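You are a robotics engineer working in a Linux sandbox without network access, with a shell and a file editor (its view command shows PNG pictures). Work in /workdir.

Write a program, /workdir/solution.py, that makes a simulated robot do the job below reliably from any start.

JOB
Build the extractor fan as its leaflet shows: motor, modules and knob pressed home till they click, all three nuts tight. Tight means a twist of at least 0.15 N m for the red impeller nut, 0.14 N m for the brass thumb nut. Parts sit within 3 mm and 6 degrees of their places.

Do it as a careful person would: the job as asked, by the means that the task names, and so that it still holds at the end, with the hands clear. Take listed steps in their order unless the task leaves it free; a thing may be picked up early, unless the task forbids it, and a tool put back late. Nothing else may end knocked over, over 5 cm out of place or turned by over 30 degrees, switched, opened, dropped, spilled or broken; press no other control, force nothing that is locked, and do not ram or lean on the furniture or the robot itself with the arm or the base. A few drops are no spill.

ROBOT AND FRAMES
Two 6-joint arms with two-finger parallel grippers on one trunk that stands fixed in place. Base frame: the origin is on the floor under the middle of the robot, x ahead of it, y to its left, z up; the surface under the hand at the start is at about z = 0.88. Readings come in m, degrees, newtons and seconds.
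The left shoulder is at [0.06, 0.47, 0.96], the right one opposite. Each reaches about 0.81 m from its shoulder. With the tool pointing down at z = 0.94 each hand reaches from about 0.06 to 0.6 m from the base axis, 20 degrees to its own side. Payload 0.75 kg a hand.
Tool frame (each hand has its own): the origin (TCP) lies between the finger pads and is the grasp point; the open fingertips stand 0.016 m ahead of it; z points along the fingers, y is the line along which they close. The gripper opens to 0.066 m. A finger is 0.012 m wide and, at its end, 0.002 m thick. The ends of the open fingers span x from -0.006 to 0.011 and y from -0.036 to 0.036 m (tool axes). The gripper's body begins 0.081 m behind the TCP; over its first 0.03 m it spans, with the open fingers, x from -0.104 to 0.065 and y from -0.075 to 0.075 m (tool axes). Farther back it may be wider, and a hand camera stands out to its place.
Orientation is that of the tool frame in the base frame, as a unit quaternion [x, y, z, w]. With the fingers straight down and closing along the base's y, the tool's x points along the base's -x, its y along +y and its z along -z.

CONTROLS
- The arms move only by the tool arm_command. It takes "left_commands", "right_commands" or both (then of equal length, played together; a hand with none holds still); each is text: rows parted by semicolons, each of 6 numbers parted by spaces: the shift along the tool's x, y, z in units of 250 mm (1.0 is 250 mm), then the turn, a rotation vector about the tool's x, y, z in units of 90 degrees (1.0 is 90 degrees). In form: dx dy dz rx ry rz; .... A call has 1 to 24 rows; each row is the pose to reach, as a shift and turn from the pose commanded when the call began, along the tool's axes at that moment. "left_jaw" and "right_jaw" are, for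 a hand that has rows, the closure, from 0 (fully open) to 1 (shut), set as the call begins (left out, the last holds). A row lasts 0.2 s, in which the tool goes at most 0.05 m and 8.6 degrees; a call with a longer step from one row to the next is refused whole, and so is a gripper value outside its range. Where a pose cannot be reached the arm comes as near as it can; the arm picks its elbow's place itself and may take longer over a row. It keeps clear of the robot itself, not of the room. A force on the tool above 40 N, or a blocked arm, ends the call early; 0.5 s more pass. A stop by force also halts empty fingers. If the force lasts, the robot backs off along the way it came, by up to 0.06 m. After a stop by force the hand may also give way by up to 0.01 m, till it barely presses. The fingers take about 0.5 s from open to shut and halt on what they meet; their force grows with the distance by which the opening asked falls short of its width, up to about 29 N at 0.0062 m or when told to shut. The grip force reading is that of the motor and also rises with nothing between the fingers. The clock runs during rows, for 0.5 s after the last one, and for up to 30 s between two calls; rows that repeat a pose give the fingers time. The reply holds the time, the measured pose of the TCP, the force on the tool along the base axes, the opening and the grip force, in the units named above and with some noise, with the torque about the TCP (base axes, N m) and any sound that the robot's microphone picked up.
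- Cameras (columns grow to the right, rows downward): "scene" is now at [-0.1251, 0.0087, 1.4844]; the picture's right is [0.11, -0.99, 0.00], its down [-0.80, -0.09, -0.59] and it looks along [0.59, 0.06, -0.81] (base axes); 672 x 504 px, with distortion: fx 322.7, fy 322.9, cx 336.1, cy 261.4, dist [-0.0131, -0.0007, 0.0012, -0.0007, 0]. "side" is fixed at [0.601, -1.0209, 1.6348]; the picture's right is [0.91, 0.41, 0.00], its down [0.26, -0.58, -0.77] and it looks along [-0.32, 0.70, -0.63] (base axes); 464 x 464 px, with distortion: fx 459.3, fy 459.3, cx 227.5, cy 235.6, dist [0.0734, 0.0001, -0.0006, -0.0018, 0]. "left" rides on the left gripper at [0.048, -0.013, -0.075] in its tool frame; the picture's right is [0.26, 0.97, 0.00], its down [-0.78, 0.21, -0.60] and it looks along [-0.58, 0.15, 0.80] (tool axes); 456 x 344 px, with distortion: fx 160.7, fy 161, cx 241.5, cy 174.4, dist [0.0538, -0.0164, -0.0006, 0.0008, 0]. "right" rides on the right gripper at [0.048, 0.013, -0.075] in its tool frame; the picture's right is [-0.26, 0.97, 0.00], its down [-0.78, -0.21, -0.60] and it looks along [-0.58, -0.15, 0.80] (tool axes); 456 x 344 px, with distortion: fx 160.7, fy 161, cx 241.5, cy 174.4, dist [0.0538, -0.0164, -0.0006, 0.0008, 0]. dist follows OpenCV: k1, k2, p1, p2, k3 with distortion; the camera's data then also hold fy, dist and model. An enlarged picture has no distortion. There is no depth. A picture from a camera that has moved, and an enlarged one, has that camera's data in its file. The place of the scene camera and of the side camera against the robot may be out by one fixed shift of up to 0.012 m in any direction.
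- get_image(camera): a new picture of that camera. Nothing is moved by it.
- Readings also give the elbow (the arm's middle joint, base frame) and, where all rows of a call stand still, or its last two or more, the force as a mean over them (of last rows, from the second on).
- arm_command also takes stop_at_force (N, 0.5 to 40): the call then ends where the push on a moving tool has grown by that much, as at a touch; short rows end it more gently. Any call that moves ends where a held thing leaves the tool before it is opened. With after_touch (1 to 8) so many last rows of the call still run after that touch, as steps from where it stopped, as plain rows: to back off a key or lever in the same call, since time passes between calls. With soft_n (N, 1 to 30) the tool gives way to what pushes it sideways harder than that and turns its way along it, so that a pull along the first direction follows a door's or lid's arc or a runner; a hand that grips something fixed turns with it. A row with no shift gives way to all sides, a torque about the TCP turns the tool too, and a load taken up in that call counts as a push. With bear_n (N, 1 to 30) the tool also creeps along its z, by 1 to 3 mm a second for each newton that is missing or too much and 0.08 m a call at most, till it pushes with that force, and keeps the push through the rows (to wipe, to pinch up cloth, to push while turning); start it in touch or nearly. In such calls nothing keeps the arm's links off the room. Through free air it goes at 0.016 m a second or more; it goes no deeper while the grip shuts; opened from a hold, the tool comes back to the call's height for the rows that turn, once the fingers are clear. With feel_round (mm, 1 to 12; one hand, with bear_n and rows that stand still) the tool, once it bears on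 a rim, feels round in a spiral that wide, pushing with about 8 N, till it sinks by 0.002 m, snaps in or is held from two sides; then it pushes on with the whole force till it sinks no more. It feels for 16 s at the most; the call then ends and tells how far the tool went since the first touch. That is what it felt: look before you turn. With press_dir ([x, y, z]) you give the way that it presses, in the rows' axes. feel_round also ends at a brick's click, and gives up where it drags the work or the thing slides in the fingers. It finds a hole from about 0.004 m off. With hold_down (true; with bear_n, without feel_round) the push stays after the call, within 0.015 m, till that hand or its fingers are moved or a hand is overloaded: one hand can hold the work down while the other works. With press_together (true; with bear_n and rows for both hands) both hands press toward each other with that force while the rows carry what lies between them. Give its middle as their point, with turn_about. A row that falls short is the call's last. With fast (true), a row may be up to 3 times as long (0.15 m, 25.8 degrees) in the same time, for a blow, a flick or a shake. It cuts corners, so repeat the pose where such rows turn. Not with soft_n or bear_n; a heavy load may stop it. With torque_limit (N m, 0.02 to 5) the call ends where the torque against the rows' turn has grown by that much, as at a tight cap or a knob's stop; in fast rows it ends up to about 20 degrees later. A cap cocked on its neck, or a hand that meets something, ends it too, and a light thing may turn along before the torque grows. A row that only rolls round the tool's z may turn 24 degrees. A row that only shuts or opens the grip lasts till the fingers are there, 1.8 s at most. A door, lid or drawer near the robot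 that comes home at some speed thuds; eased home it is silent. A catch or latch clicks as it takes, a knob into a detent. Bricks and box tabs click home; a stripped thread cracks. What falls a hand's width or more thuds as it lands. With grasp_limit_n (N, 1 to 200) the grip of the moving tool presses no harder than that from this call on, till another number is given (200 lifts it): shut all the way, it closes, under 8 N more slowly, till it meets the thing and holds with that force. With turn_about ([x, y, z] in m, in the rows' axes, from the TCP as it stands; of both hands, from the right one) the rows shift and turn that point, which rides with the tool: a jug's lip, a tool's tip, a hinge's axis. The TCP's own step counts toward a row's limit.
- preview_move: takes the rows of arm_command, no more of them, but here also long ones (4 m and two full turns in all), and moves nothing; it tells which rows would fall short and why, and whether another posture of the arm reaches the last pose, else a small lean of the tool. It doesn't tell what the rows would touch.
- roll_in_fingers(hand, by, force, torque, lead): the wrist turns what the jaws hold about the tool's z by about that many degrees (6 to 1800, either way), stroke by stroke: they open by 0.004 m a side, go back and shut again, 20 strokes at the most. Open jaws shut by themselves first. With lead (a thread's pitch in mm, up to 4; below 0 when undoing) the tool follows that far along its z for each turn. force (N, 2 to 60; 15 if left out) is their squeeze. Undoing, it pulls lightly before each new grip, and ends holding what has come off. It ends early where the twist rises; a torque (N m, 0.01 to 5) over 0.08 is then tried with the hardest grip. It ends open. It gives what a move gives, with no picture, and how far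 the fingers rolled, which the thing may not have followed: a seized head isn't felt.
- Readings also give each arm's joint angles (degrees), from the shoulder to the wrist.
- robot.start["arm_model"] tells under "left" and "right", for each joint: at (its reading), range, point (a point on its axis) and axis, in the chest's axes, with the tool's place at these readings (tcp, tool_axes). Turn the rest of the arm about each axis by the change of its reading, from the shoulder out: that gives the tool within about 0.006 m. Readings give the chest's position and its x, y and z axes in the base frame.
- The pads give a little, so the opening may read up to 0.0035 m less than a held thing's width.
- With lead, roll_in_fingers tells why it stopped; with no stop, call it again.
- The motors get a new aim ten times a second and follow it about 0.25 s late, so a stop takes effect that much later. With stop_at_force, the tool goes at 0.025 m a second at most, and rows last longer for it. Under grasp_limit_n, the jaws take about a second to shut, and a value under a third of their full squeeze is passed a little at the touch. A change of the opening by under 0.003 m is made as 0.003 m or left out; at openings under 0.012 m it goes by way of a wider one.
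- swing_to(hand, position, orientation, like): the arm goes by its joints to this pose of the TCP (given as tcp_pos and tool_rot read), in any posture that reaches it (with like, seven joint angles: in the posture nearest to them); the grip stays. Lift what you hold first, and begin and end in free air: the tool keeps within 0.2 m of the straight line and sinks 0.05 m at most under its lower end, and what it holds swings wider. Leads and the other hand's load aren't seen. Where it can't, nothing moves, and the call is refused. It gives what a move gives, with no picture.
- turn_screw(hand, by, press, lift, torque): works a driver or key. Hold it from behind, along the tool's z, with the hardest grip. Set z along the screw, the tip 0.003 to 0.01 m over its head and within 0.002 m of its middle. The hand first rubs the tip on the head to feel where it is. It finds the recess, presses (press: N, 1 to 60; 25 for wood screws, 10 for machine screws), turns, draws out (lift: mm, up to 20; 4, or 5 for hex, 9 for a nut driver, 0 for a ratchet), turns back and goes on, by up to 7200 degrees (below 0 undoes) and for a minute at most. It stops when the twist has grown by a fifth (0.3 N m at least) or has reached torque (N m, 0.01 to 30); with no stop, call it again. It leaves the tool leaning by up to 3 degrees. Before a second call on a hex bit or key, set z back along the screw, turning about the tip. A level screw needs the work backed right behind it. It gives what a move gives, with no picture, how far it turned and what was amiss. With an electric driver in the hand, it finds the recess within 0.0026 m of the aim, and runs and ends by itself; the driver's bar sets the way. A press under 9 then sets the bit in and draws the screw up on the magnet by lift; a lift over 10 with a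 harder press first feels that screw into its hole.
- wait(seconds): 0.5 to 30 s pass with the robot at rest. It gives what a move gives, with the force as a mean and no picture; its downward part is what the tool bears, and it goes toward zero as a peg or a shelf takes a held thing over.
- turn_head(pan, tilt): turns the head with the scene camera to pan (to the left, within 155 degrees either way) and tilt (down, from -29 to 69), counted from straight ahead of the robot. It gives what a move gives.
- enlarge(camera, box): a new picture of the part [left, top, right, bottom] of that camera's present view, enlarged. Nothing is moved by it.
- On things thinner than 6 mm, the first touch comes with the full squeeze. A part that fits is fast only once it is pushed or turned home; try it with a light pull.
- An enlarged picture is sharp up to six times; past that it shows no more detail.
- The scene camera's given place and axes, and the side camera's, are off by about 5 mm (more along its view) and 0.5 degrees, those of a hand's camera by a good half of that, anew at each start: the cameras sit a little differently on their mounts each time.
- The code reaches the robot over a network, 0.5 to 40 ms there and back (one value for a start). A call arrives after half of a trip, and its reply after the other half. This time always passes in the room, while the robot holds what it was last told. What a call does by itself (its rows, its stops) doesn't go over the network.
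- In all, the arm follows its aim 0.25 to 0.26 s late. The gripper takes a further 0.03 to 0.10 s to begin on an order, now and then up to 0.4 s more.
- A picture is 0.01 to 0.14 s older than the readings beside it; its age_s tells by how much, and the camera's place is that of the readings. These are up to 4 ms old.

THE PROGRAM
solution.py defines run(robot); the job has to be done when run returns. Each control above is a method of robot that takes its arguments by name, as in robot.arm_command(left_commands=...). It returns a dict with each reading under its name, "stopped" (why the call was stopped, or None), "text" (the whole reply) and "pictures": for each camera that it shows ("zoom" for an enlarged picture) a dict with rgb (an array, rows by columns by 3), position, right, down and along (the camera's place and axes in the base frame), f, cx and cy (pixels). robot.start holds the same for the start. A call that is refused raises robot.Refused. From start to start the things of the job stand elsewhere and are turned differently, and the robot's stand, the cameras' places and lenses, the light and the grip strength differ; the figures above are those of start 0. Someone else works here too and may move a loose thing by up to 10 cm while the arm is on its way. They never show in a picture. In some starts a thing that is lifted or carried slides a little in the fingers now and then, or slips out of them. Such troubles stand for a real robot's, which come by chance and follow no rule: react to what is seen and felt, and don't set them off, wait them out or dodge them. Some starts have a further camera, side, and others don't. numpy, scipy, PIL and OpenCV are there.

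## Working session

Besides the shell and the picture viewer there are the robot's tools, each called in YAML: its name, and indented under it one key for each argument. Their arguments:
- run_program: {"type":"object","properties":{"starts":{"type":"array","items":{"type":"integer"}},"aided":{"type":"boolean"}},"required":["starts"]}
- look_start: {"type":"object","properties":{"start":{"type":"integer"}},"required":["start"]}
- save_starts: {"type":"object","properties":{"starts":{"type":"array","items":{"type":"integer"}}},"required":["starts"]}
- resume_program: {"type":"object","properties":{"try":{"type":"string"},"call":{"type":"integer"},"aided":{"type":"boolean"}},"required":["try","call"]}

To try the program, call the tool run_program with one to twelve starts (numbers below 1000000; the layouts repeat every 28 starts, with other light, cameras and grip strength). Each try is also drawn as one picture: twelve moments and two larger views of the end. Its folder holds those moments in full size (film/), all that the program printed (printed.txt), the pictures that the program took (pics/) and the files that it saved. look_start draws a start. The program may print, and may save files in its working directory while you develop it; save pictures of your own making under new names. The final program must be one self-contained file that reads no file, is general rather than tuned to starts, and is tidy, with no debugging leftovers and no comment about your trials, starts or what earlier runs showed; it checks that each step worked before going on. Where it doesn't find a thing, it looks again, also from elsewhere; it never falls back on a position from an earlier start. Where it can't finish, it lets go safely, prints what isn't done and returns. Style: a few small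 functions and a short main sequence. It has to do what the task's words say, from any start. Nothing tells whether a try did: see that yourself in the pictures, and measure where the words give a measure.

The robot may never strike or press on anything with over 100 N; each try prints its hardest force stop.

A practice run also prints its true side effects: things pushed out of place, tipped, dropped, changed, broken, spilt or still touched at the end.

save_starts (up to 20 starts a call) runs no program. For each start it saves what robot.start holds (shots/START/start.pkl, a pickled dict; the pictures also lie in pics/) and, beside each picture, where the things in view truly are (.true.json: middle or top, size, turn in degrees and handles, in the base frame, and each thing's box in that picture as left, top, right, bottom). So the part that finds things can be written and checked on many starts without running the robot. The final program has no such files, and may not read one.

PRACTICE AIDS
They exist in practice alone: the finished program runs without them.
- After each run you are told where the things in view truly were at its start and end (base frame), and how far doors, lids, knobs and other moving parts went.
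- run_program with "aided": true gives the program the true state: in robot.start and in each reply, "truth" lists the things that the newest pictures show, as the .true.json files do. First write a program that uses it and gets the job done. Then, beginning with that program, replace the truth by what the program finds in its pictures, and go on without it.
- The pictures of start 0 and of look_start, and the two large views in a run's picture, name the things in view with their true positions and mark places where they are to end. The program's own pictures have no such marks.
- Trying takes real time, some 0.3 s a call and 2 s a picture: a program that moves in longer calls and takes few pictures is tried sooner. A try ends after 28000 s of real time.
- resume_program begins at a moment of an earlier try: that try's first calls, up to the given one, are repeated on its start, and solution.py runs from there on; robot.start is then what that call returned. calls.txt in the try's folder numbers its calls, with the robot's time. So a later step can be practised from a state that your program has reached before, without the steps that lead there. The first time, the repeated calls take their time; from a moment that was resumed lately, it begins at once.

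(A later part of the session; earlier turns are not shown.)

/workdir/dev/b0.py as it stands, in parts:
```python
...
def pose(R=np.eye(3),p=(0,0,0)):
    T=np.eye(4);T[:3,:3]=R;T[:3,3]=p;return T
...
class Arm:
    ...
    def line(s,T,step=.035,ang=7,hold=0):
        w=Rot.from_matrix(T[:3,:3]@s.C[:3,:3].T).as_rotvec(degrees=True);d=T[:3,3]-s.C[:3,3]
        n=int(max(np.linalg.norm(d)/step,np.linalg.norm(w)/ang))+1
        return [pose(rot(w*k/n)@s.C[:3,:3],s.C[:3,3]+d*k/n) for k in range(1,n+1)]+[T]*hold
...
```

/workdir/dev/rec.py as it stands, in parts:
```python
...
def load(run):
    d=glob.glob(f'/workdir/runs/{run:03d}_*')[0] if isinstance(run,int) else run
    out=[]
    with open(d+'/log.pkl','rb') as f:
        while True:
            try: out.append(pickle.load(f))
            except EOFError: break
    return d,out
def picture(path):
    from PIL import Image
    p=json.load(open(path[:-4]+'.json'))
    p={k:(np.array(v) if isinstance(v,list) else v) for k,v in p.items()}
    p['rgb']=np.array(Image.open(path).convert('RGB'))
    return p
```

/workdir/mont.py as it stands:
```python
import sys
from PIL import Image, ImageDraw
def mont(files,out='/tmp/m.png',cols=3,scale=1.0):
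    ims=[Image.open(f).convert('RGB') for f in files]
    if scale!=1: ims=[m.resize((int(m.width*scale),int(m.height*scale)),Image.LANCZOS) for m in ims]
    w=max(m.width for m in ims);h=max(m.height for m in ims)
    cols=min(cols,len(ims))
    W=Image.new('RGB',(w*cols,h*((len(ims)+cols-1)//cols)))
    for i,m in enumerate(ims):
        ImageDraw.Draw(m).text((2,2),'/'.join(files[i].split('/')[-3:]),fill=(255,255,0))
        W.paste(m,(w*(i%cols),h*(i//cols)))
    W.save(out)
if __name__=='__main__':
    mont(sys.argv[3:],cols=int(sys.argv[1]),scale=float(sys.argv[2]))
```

```bash
cd /workdir; ls runs; head -34 runs/007*/printed.txt; python3 -c "
import sys;sys.path.insert(0,'dev');from rec import *
for n in(7,8):
    d,l=load(n);print(len(l),l[-1][-1],[x[3]['clock'] for x in l if 'clock' in x[3]][-1], os.path.getmtime(d+'/solution.py'),os.path.getmtime(d+'/log.pkl'))
"; python3 mont.py 4 1 $(ls runs/007*/pics/*right.png | head -17|tail -16)
```

```text
002_start0
003_start0
004_start0
005_start0
006_start0
007_start0
007_start5
==> runs/007_start0/printed.txt <==
right 0.04 1.06 0 0 [-1.2 -0.   4. ] [ 0.4 -0.2 -0.2] [-12.5, -22.0, -11.3] []
right 0.02 1.01 0 0 [-1.6  0.1  8.6] [ 0.6 -0.3 -0. ] [2.0, 4.5, 6.4] []
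right 0.02 1.01 0 45 [-0.2  0.6  0.8] [-0.2 -0.  -0.3] [-10.9, -20.7, -9.8] []
right 0.02 1.01 0 -45 [-0.3  0.7  1.5] [-0.1 -0.1  0.5] [-9.7, -16.4, -7.4] []
right 0.04 1.01 0 -90 [  0.3   2.2 -13.5] [-1.2  0.7  0.2] [14.6, 25.9, 6.7] []
right 0.04 1.01 0 90 [  0.7   1.1 -12.5] [-0.3  1.4 94.9] [-1.5, -0.7, -6.9] ['right hand out of reach, approached as far as the arm can']
right 0.02 1.01 0 0 [ -7.7 -17.1 -12.1] [  -1.3   -1.6 -175.3] [10.5, 20.1, 5.0] ['right hand out of reach, approached as far as the arm can']
right 0.0 1.01 15 0 [-24.7 -54.6   4.1] [ 1.000e-01  1.200e+00 -1.759e+02] [-10.6, -20.6, -6.8] []
right 0.02 1.02 30 0 [-15.  -37.4  -6.1] [  10.6   21.2 -174.3] [-9.2, -19.0, -6.9] ['right hand out of reach, approached as far as the arm can']
right 0.06 1.02 45 0 [ 4.2 -2.4 -6.3] [  20.2   40.6 -170.2] [-7.7, -13.6, -3.3] ['right hand out of reach, approached as far as the arm can']
right 0.1 1.02 0 0 [36.6 65.3 -2.1] [  18.3   37.5 -170.6] [9.6, 17.1, 3.0] []
right 0.1 1.02 -20 0 [37.2 65.5 -1.7] [  18.5   38.  -170.6] [7.1, 15.0, 0.9] []
right 0.02 1.01 0 0 [-28.2 -61.9 -35.8] [  19.4   40.  -170.2] [8.1, 12.6, -1.6] []
  x 2 [-28.9 -63.9 -36.4] [  19.3   39.2 -170.6] [8.6, 12.4, -0.3]
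  x 4 [-30.9 -65.2 -37.7] [  19.2   38.9 -170.6] [9.1, 12.6, -0.7]
  x 6 [-33.4 -65.3 -37.7] [  19.1   38.8 -170.7] [9.4, 13.6, 1.7]
  x 8 [-34.8 -64.7 -38.1] [  19.1   38.8 -170.7] [8.8, 13.4, 0.7]
  x 10 [-36.2 -65.2 -38.3] [  19.1   38.8 -170.7] [9.4, 12.4, 1.7]
  x 12 [-38.8 -64.8 -38.7] [  19.1   38.8 -170.7] [9.0, 12.8, 0.8]
  x 10 [-38.8 -64.7 -38.8] [  19.    38.8 -170.6] [3.5, 6.7, -2.2]
  x 8 [-38.  -65.2 -39. ] [  19.    38.8 -170.6] [1.6, 4.1, -4.9]
  x 6 [-36.3 -66.  -39. ] [  19.2   38.9 -170.6] [-2.6, -0.4, -8.4]
  x 4 [-34.3 -65.6 -36.8] [  19.5   39.1 -170.5] [-2.1, -2.5, -7.1]
  x 2 [-32.3 -65.5 -34.9] [  19.6   39.3 -170.4] [-3.6, -3.0, -6.1]
  x 0 [-30.5 -66.2 -34.1] [  19.6   39.3 -170.4] [-2.9, -4.6, -7.1]
  x -2 [-29.5 -66.1 -32.7] [  19.5   39.5 -170.4] [-4.0, -4.4, -6.1]
  x -4 [-27.4 -65.9 -30.7] [  19.7   39.8 -170.3] [-5.1, -5.2, -5.8]
  x -6 [-25.7 -65.6 -28.4] [  20.    40.  -170.2] [-4.5, -7.0, -6.6]
  x -8 [-23.3 -65.3 -25.7] [  20.    40.4 -170.2] [-5.9, -8.7, -4.2]
0.5 0.033 0.0
1 0.0 22.9
0 0.0658 0.1
left 0.04 1.06 0 0 [-0.6  3.8  0.7] [0.1 0.1 0.5] [-11.5, 21.9, -11.3] []
left 0.02 1.01 0 0 [1.5 1.  7.2] [-0.5 -0.4  0.3] [3.8, -4.6, 7.9] []

==> runs/007_start5/printed.txt <==
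right 0.04 1.06 0 0 [-1.8 -0.5  5.4] [ 0.3 -0.1 -0.2] [-11.8, -20.8, -11.0] []
right 0.02 1.01 0 0 [-1.4 -0.8  8.4] [ 0.5 -0.1 -0. ] [0.3, 1.8, 5.8] []
right 0.02 1.01 0 45 [ 0.  -0.3  2.8] [ 0.3  0.  -0.4] [-0.2, -0.1, 2.5] []
right 0.02 1.01 0 -45 [ 0.4 -0.3  2.5] [ 0.3 -0.2  0.2] [2.4, 4.4, 4.0] []
right 0.04 1.01 0 -90 [  0.9   1.4 -12.8] [-1.1  0.8  0.3] [6.8, 10.8, -1.2] []
right 0.04 1.01 0 90 [  2.8   0.5 -13.1] [-0.3  1.4 94.6] [12.8, 24.2, 6.0] ['right hand out of reach, approached as far as the arm can']
right 0.02 1.01 0 0 [ -6.2 -17.7 -13.1] [  -1.3   -1.6 -175.5] [13.5, 25.4, 5.2] ['right hand out of reach, approached as far as the arm can']
right 0.0 1.01 15 0 [-23.8 -55.3   3.5] [  -0.2    1.4 -176. ] [-0.5, -2.2, 0.7] []
right 0.02 1.02 30 0 [-13.5 -38.4  -4.1] [  10.4   20.8 -174.7] [-8.1, -15.0, -3.6] ['right hand out of reach, approached as far as the arm can']
right 0.06 1.02 45 0 [  5.6  -3.  -11.6] [  19.9   39.9 -170.7] [5.6, 9.0, 4.2] ['right hand out of reach, approached as far as the arm can']
right 0.1 1.02 0 0 [38.6 63.5 -0.7] [  19.    37.9 -170.8] [9.2, 16.4, 2.9] []
right 0.1 1.02 -20 0 [38.2 64.5  0.1] [  18.8   38.2 -170.6] [7.1, 13.6, 0.1] []
right 0.02 1.01 0 0 [-27.4 -63.  -34.5] [  19.6   39.8 -170.6] [9.0, 11.7, -1.8] []
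  x 2 [-28.8 -64.6 -36.2] [  19.2   38.9 -170.8] [9.1, 12.9, 0.6]
  x 4 [-30.3 -65.8 -37. ] [  19.1   38.9 -171. ] [9.2, 12.2, 0.6]
  x 6 [-32.3 -66.  -37.4] [  19.1   38.8 -170.8] [9.4, 12.4, 0.9]
  x 8 [-33.9 -66.1 -37.8] [  19.2   38.7 -170.8] [9.3, 12.0, 0.5]
  x 10 [-35.8 -66.5 -38.6] [  19.2   38.7 -170.8] [8.9, 12.9, -0.8]
  x 12 [-37.9 -66.1 -38. ] [  19.2   38.7 -170.8] [8.9, 13.1, -0.7]
  x 10 [-37.9 -66.1 -38. ] [  19.2   38.7 -170.8] [5.7, 7.8, -3.4]
  x 8 [-36.5 -66.6 -38. ] [  19.3   38.7 -170.7] [1.4, 6.5, -3.9]
  x 6 [-35.4 -67.5 -38.5] [  19.3   38.6 -170.8] [-0.6, 1.3, -7.6]
  x 4 [-33.9 -67.5 -36.9] [  19.5   38.9 -170.8] [-2.2, -1.5, -6.2]
  x 2 [-32.5 -67.  -35.4] [  19.4   39.  -170.7] [-2.8, -2.6, -6.1]
  x 0 [-30.4 -66.7 -33.1] [  19.6   39.4 -170.7] [-3.3, -3.4, -5.6]
  x -2 [-28.2 -66.5 -30.7] [  19.8   39.7 -170.4] [-4.9, -5.3, -5.4]
  x -4 [-26.4 -67.4 -30. ] [  19.8   39.7 -170.4] [-4.7, -5.0, -5.4]
  x -6 [-24.5 -67.2 -28. ] [  20.1   39.9 -170.4] [-5.1, -6.9, -4.1]
  x -8 [-22.5 -67.2 -26. ] [  20.    40.  -170.4] [-5.4, -7.4, -3.8]
0.5 0.0329 0.1
1 0.0 25.6
0 0.0659 0.1
left 0.04 1.06 0 0 [-1.6  1.8  1.2] [-0.1 -0.1  0.5] [-11.3, 20.2, -11.1] []
left 0.02 1.01 0 0 [-0.7 -0.6  6.6] [-0.2 -0.4  0.3] [2.7, -3.7, 6.8] []
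103 142.13009667396545 82.3 1798923012.0349212 1798923154.9263494Traceback (most recent call last):
  File "<string>", line 4, in <module>
    d,l=load(n);print(len(l),l[-1][-1],[x[3]['clock'] for x in l if 'clock' in x[3]][-1], os.path.getmtime(d+'/solution.py'),os.path.getmtime(d+'/log.pkl'))
        ~~~~^^^
  File "/workdir/dev/rec.py", line 21, in load
    d=glob.glob(f'/workdir/runs/{run:03d}_*')[0] if isinstance(run,int) else run
      ~~~~~~~~~~~~~~~~~~~~~~~~~~~~~~~~~~~~~~~^^^
IndexError: list index out of range
```

View /tmp/m.png

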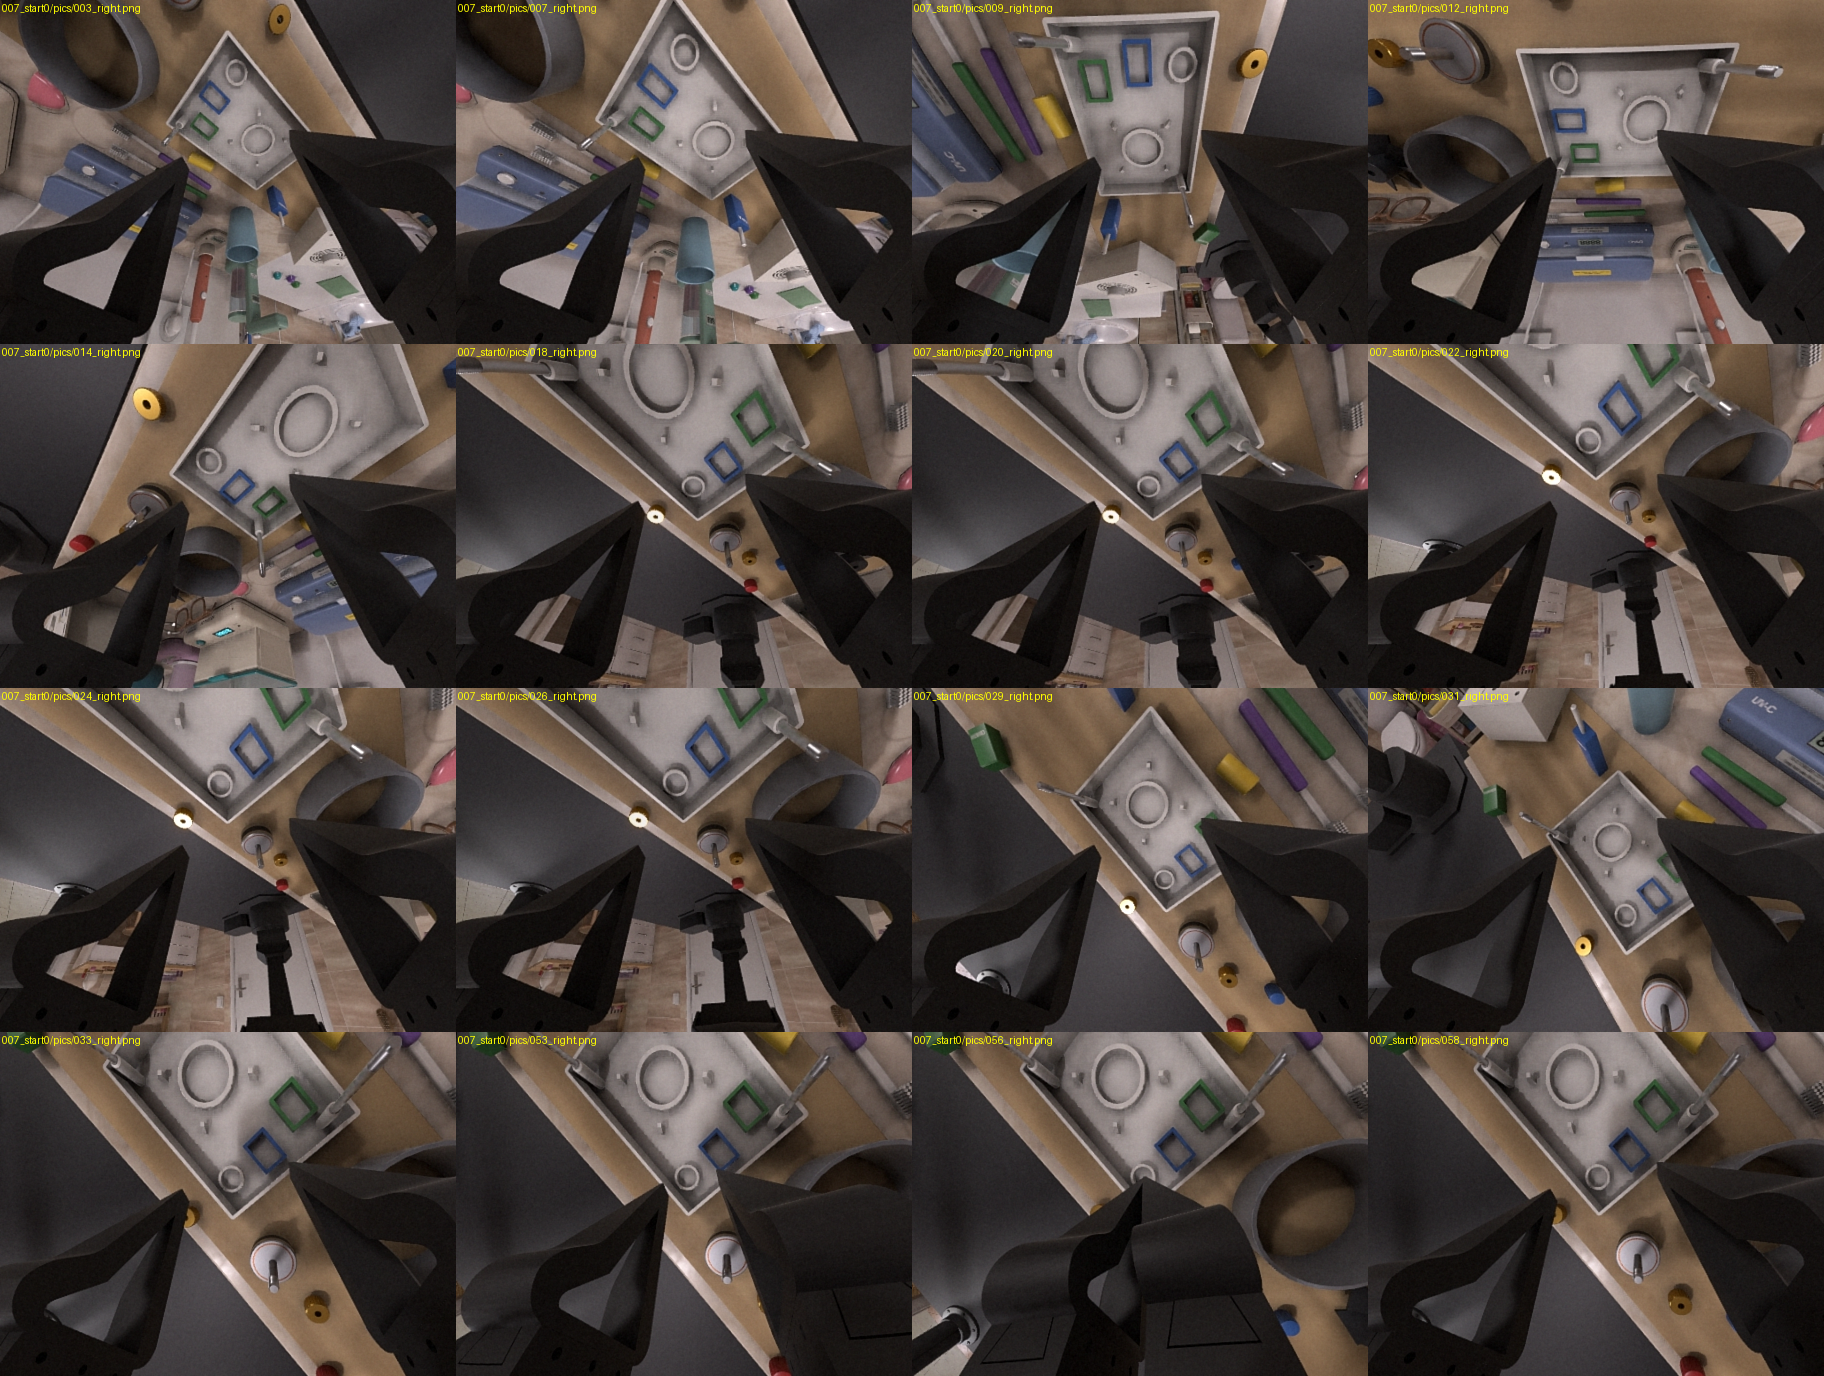

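```bash
cd /workdir; python3 - <<'E'
import cv2
im=cv2.imread('runs/006_start0/pics/005_zoom.png')
im=cv2.resize(im[50:500,60:630],None,fx=3,fy=3,interpolation=cv2.INTER_CUBIC)
for x in range(100,630,50): cv2.line(im,((x-60)*3+1,0),((x-60)*3+1,12),(0,0,255),1);cv2.putText(im,str(x),((x-60)*3,25),0,.5,(0,0,255))
cv2.imwrite('/tmp/m.png',im)
E
```

```text
(no output)
```

View /tmp/m.png

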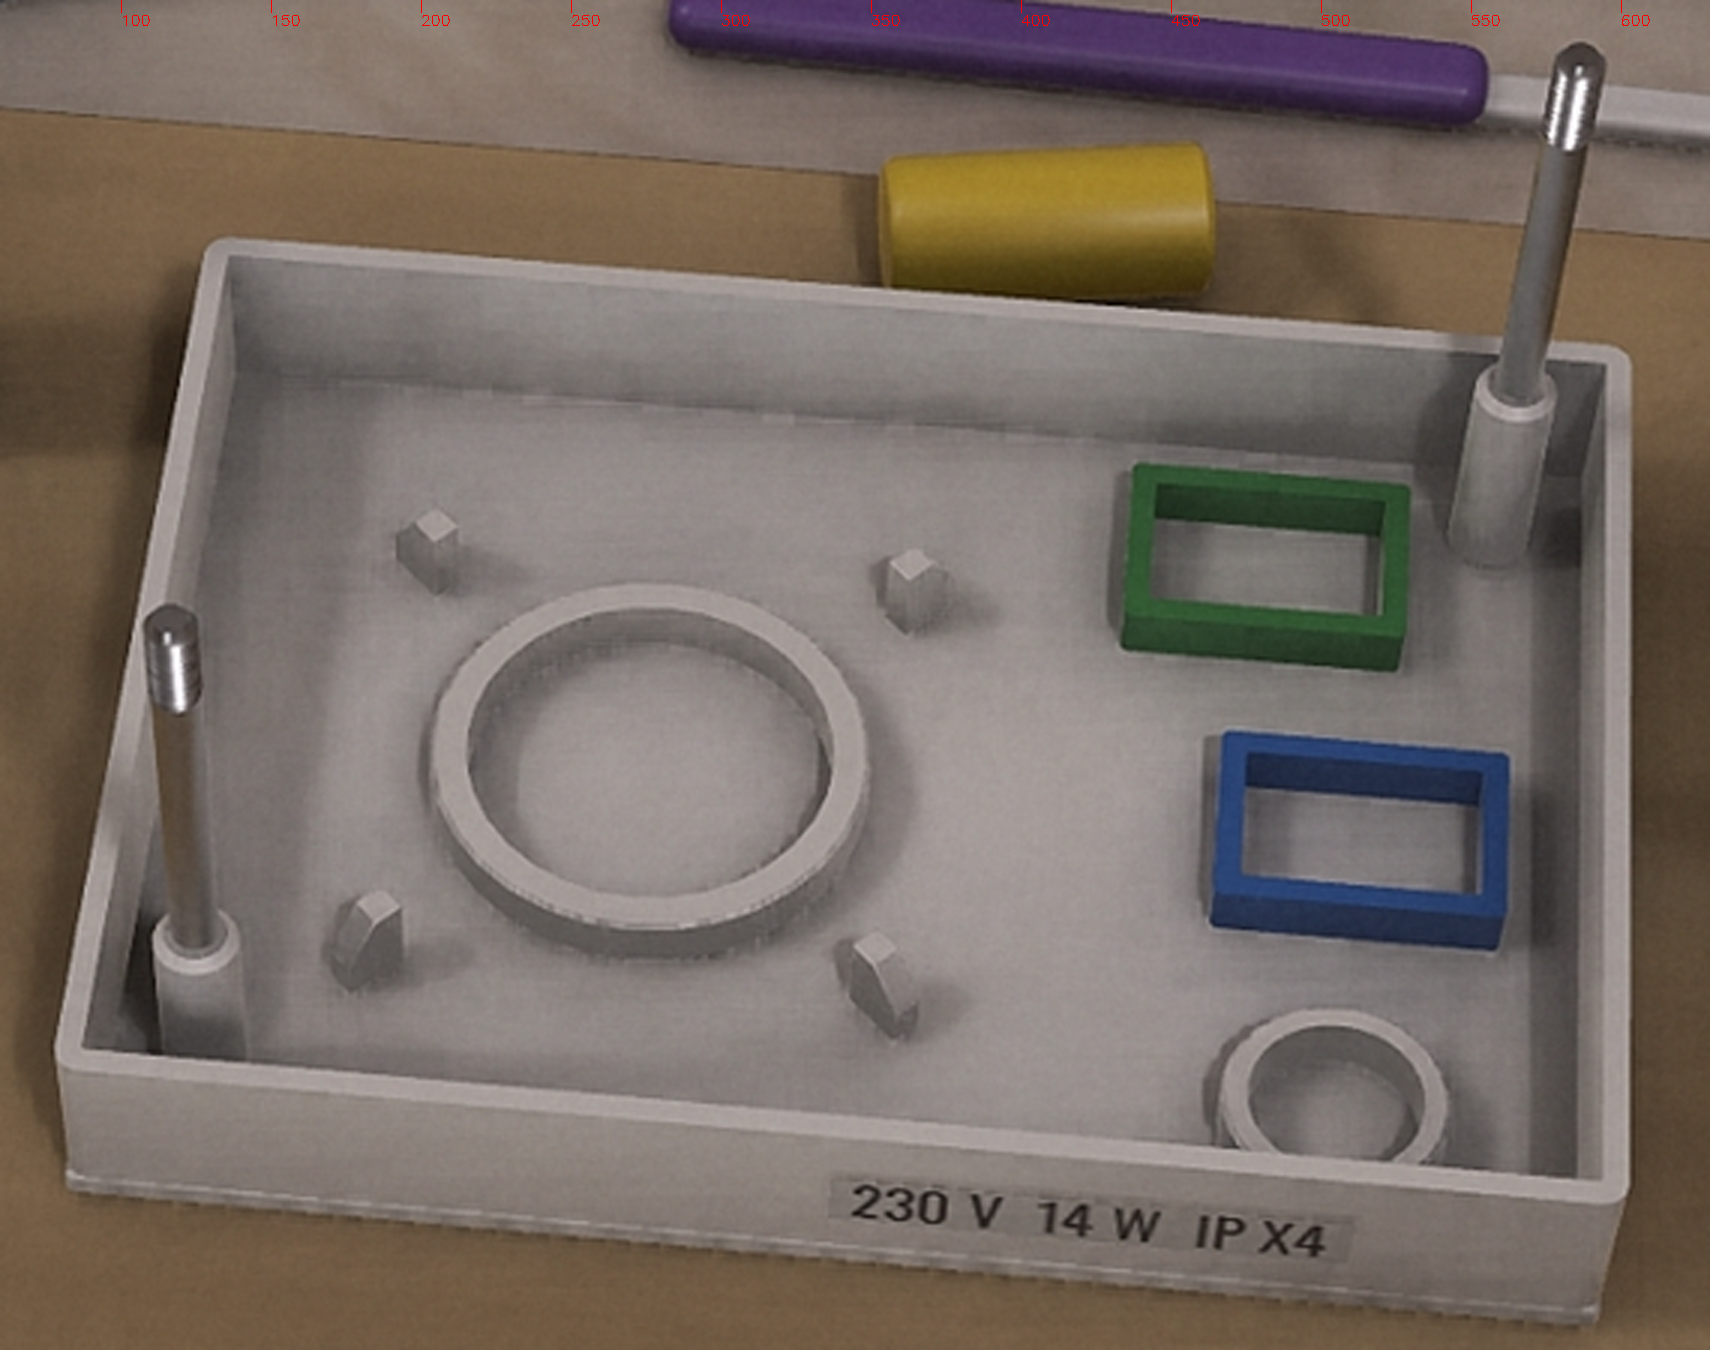

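```bash
cd /workdir; cat > /tmp/a.py <<'E'
import sys;sys.path.insert(0,'/workdir/dev')
from rec import *;from b0 import *
from scipy.optimize import least_squares
p=picture('runs/006_start0/pics/005_zoom.png')
Tc=pose(np.c_[p['right'],p['down'],p['along']],p['position'])
H=pose(rot([0,0,-90]),[.332,.02,.889])
def px(u,v): return np.array([(u+.5)/3-.5+60,(v+.5)/3-.5+50])
def proj(T,P):
    q=T[:3,:3]@P+T[:3,3];return q[:2]/q[2]*p['f']+[p['cx'],p['cy']]
T0=inv(Tc)@H
def TT(x): return T0@pose(rot(x[:3]),x[3:6]/1000)
def res(x):
    T=TT(x);h=x[6]/1000;w=x[7]/1000;sx,sy=x[8]/1000,x[9]/1000
    L=[((-.09,.065,h),(207,235)),((.09,.065,h),(1632,345)),((.09,-.065,h),(1628,1203)),((-.09,-.065,h),(52,1068)),
       ((-.09+w,.065-w,h),(228,254)),((.09-w,.065-w,h),(1606,364)),((.09-w,-.065+w,h),(1602,1181)),((-.09+w,-.065+w,h),(82,1047)),
       ((-.09,-.065,0),(66,1192)),((.09,-.065,0),(1597,1324)),((sx,sy,.091),(1582,55)),((-sx,-sy,.091),(170,619))]
    return np.r_[np.concatenate([proj(T,np.array(a))-px(*b) for a,b in L]),x[:3]*.5]
s=least_squares(res,np.r_[np.zeros(6),24,3,80,55]);print(s.x.round(2),s.fun.round(1))
Ti=inv(TT(s.x))
def back(u,v,z):
    q=px(u,v);d=Ti[:3,:3]@np.r_[(q-[p['cx'],p['cy']])/p['f'],1];o=Ti[:3,3]
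    return ((o+d*(z/1000-o[2])/d[2])*1000).round(1)
for z in(3,4,5): print('floor',back(800,417,z),'sock foot',back(1120,648,z),back(1398,671,z),back(1210,926,z),back(1498,950,z))
for z in(10,11,12,13):
    print(z,'green',back(1134,463,z),back(1411,484,z),back(1406,640,z),back(1124,617,z),'in',back(1156,483,z),back(1382,617,z))
    print(z,'blue',back(1223,730,z),back(1510,753,z),back(1506,917,z),back(1213,893,z),'in',back(1246,751,z),back(1478,894,z))
    print(z,'seat',back(432,750,z),back(866,760,z),back(660,584,z),back(640,928,z),'in',back(468,750,z),back(833,760,z))
    print(z,'cap',back(1222,1098,z),back(1448,1105,z),back(1335,1009,z),'in',back(1249,1098,z),back(1424,1105,z))
    print(z,'lug',back(436,524,z),back(912,563,z),back(378,906,z),back(876,946,z))
for z in(28,30,32): print('boss',back(1516,392,z),back(196,940,z),back(153,940,z))
E
python3 /tmp/a.py
```

```text
[ 5.500e-01 -1.100e-01 -7.000e-02  4.430e+00  5.000e-01  7.780e+00
  2.580e+01  3.020e+00  7.507e+01  5.001e+01] [ 0.4 -0.  -0.7  0.2  0.2  0.5  0.  -0.2  0.2  0.1 -0.1 -0.8 -0.1 -0.3
  0.   0.4  0.3  0.  -0.2  1.  -0.  -0.5 -0.  -0.4  0.3 -0.1 -0. ]
floor [-13.4  62.2   3. ] sock foot [29.7 28.2  3. ] [64.5 28.2  3. ] [ 42.7 -14.    3. ] [ 77.5 -13.9   3. ]
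floor [-13.4  61.4   4. ] sock foot [29.6 27.4  4. ] [64.4 27.3  4. ] [ 42.6 -14.7   4. ] [ 77.4 -14.7   4. ]
floor [-13.3  60.5   5. ] sock foot [29.6 26.6  5. ] [64.3 26.5  5. ] [ 42.6 -15.4   5. ] [ 77.3 -15.4   5. ]
10 green [29.7 52.9 10. ] [64.7 53.  10. ] [64.7 27.5 10. ] [29.7 27.5 10. ] in [32.6 49.8 10. ] [61.6 30.9 10. ]
10 blue [42.6 10.9 10. ] [77.7 11.  10. ] [ 77.6 -14.1  10. ] [ 42.5 -14.2  10. ] in [45.6  7.9 10. ] [ 74.2 -11.   10. ]
10 seat [-53.7  -2.4  10. ] [-0.6  1.7 10. ] [-28.3  26.8  10. ] [-25.7 -26.6  10. ] in [-49.3  -1.9  10. ] [-4.6  1.2 10. ]
10 cap [ 44.7 -44.1  10. ] [ 71.2 -42.3  10. ] [ 57.6 -29.9  10. ] in [ 47.9 -43.8  10. ] [ 68.4 -42.6  10. ]
10 lug [-57.4  33.6  10. ] [ 2.8 33.5 10. ] [-57.4 -26.7  10. ] [  2.7 -26.3  10. ]
11 green [29.6 52.  11. ] [64.6 52.2 11. ] [64.6 26.7 11. ] [29.6 26.7 11. ] in [32.6 49.  11. ] [61.5 30.1 11. ]
11 blue [42.6 10.1 11. ] [77.6 10.2 11. ] [ 77.5 -14.9  11. ] [ 42.4 -14.9  11. ] in [45.5  7.1 11. ] [ 74.1 -11.8  11. ]
11 seat [-53.6  -3.1  11. ] [-0.6  0.9 11. ] [-28.3  26.   11. ] [-25.6 -27.4  11. ] in [-49.2  -2.7  11. ] [-4.6  0.5 11. ]
11 cap [ 44.7 -44.8  11. ] [ 71.1 -43.   11. ] [ 57.5 -30.6  11. ] in [ 47.8 -44.5  11. ] [ 68.3 -43.3  11. ]
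11 lug [-57.3  32.7  11. ] [ 2.8 32.6 11. ] [-57.2 -27.4  11. ] [  2.7 -27.1  11. ]
12 green [29.6 51.1 12. ] [64.5 51.3 12. ] [64.5 25.9 12. ] [29.6 25.9 12. ] in [32.5 48.1 12. ] [61.4 29.2 12. ]
12 blue [42.5  9.3 12. ] [77.5  9.4 12. ] [ 77.3 -15.6  12. ] [ 42.3 -15.7  12. ] in [45.5  6.3 12. ] [ 74.  -12.5  12. ]
12 seat [-53.5  -3.9  12. ] [-0.6  0.1 12. ] [-28.2  25.1  12. ] [-25.6 -28.1  12. ] in [-49.1  -3.4  12. ] [-4.6 -0.3 12. ]
12 cap [ 44.6 -45.5  12. ] [ 71.  -43.7  12. ] [ 57.4 -31.3  12. ] in [ 47.8 -45.2  12. ] [ 68.2 -44.   12. ]
12 lug [-57.1  31.9  12. ] [ 2.8 31.8 12. ] [-57.1 -28.1  12. ] [  2.7 -27.8  12. ]
13 green [29.6 50.3 13. ] [64.4 50.4 13. ] [64.4 25.  13. ] [29.6 25.1 13. ] in [32.5 47.2 13. ] [61.3 28.4 13. ]
13 blue [42.5  8.5 13. ] [77.4  8.6 13. ] [ 77.2 -16.4  13. ] [ 42.3 -16.4  13. ] in [45.4  5.6 13. ] [ 73.9 -13.3  13. ]
13 seat [-53.3  -4.7  13. ] [-0.6 -0.7 13. ] [-28.2  24.3  13. ] [-25.5 -28.8  13. ] in [-49.   -4.2  13. ] [-4.6 -1.1 13. ]
13 cap [ 44.6 -46.2  13. ] [ 70.9 -44.5  13. ] [ 57.3 -32.   13. ] in [ 47.7 -45.9  13. ] [ 68.1 -44.7  13. ]
13 lug [-57.   31.1  13. ] [ 2.8 31.  13. ] [-57.  -28.9  13. ] [  2.7 -28.5  13. ]
boss [75.6 53.8 28. ] [-75.8 -46.9  28. ] [-80.7 -47.4  28. ]
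boss [75.4 52.  30. ] [-75.5 -48.3  30. ] [-80.4 -48.9  30. ]
boss [75.2 50.2 32. ] [-75.2 -49.8  32. ] [-80.1 -50.3  32. ]
```

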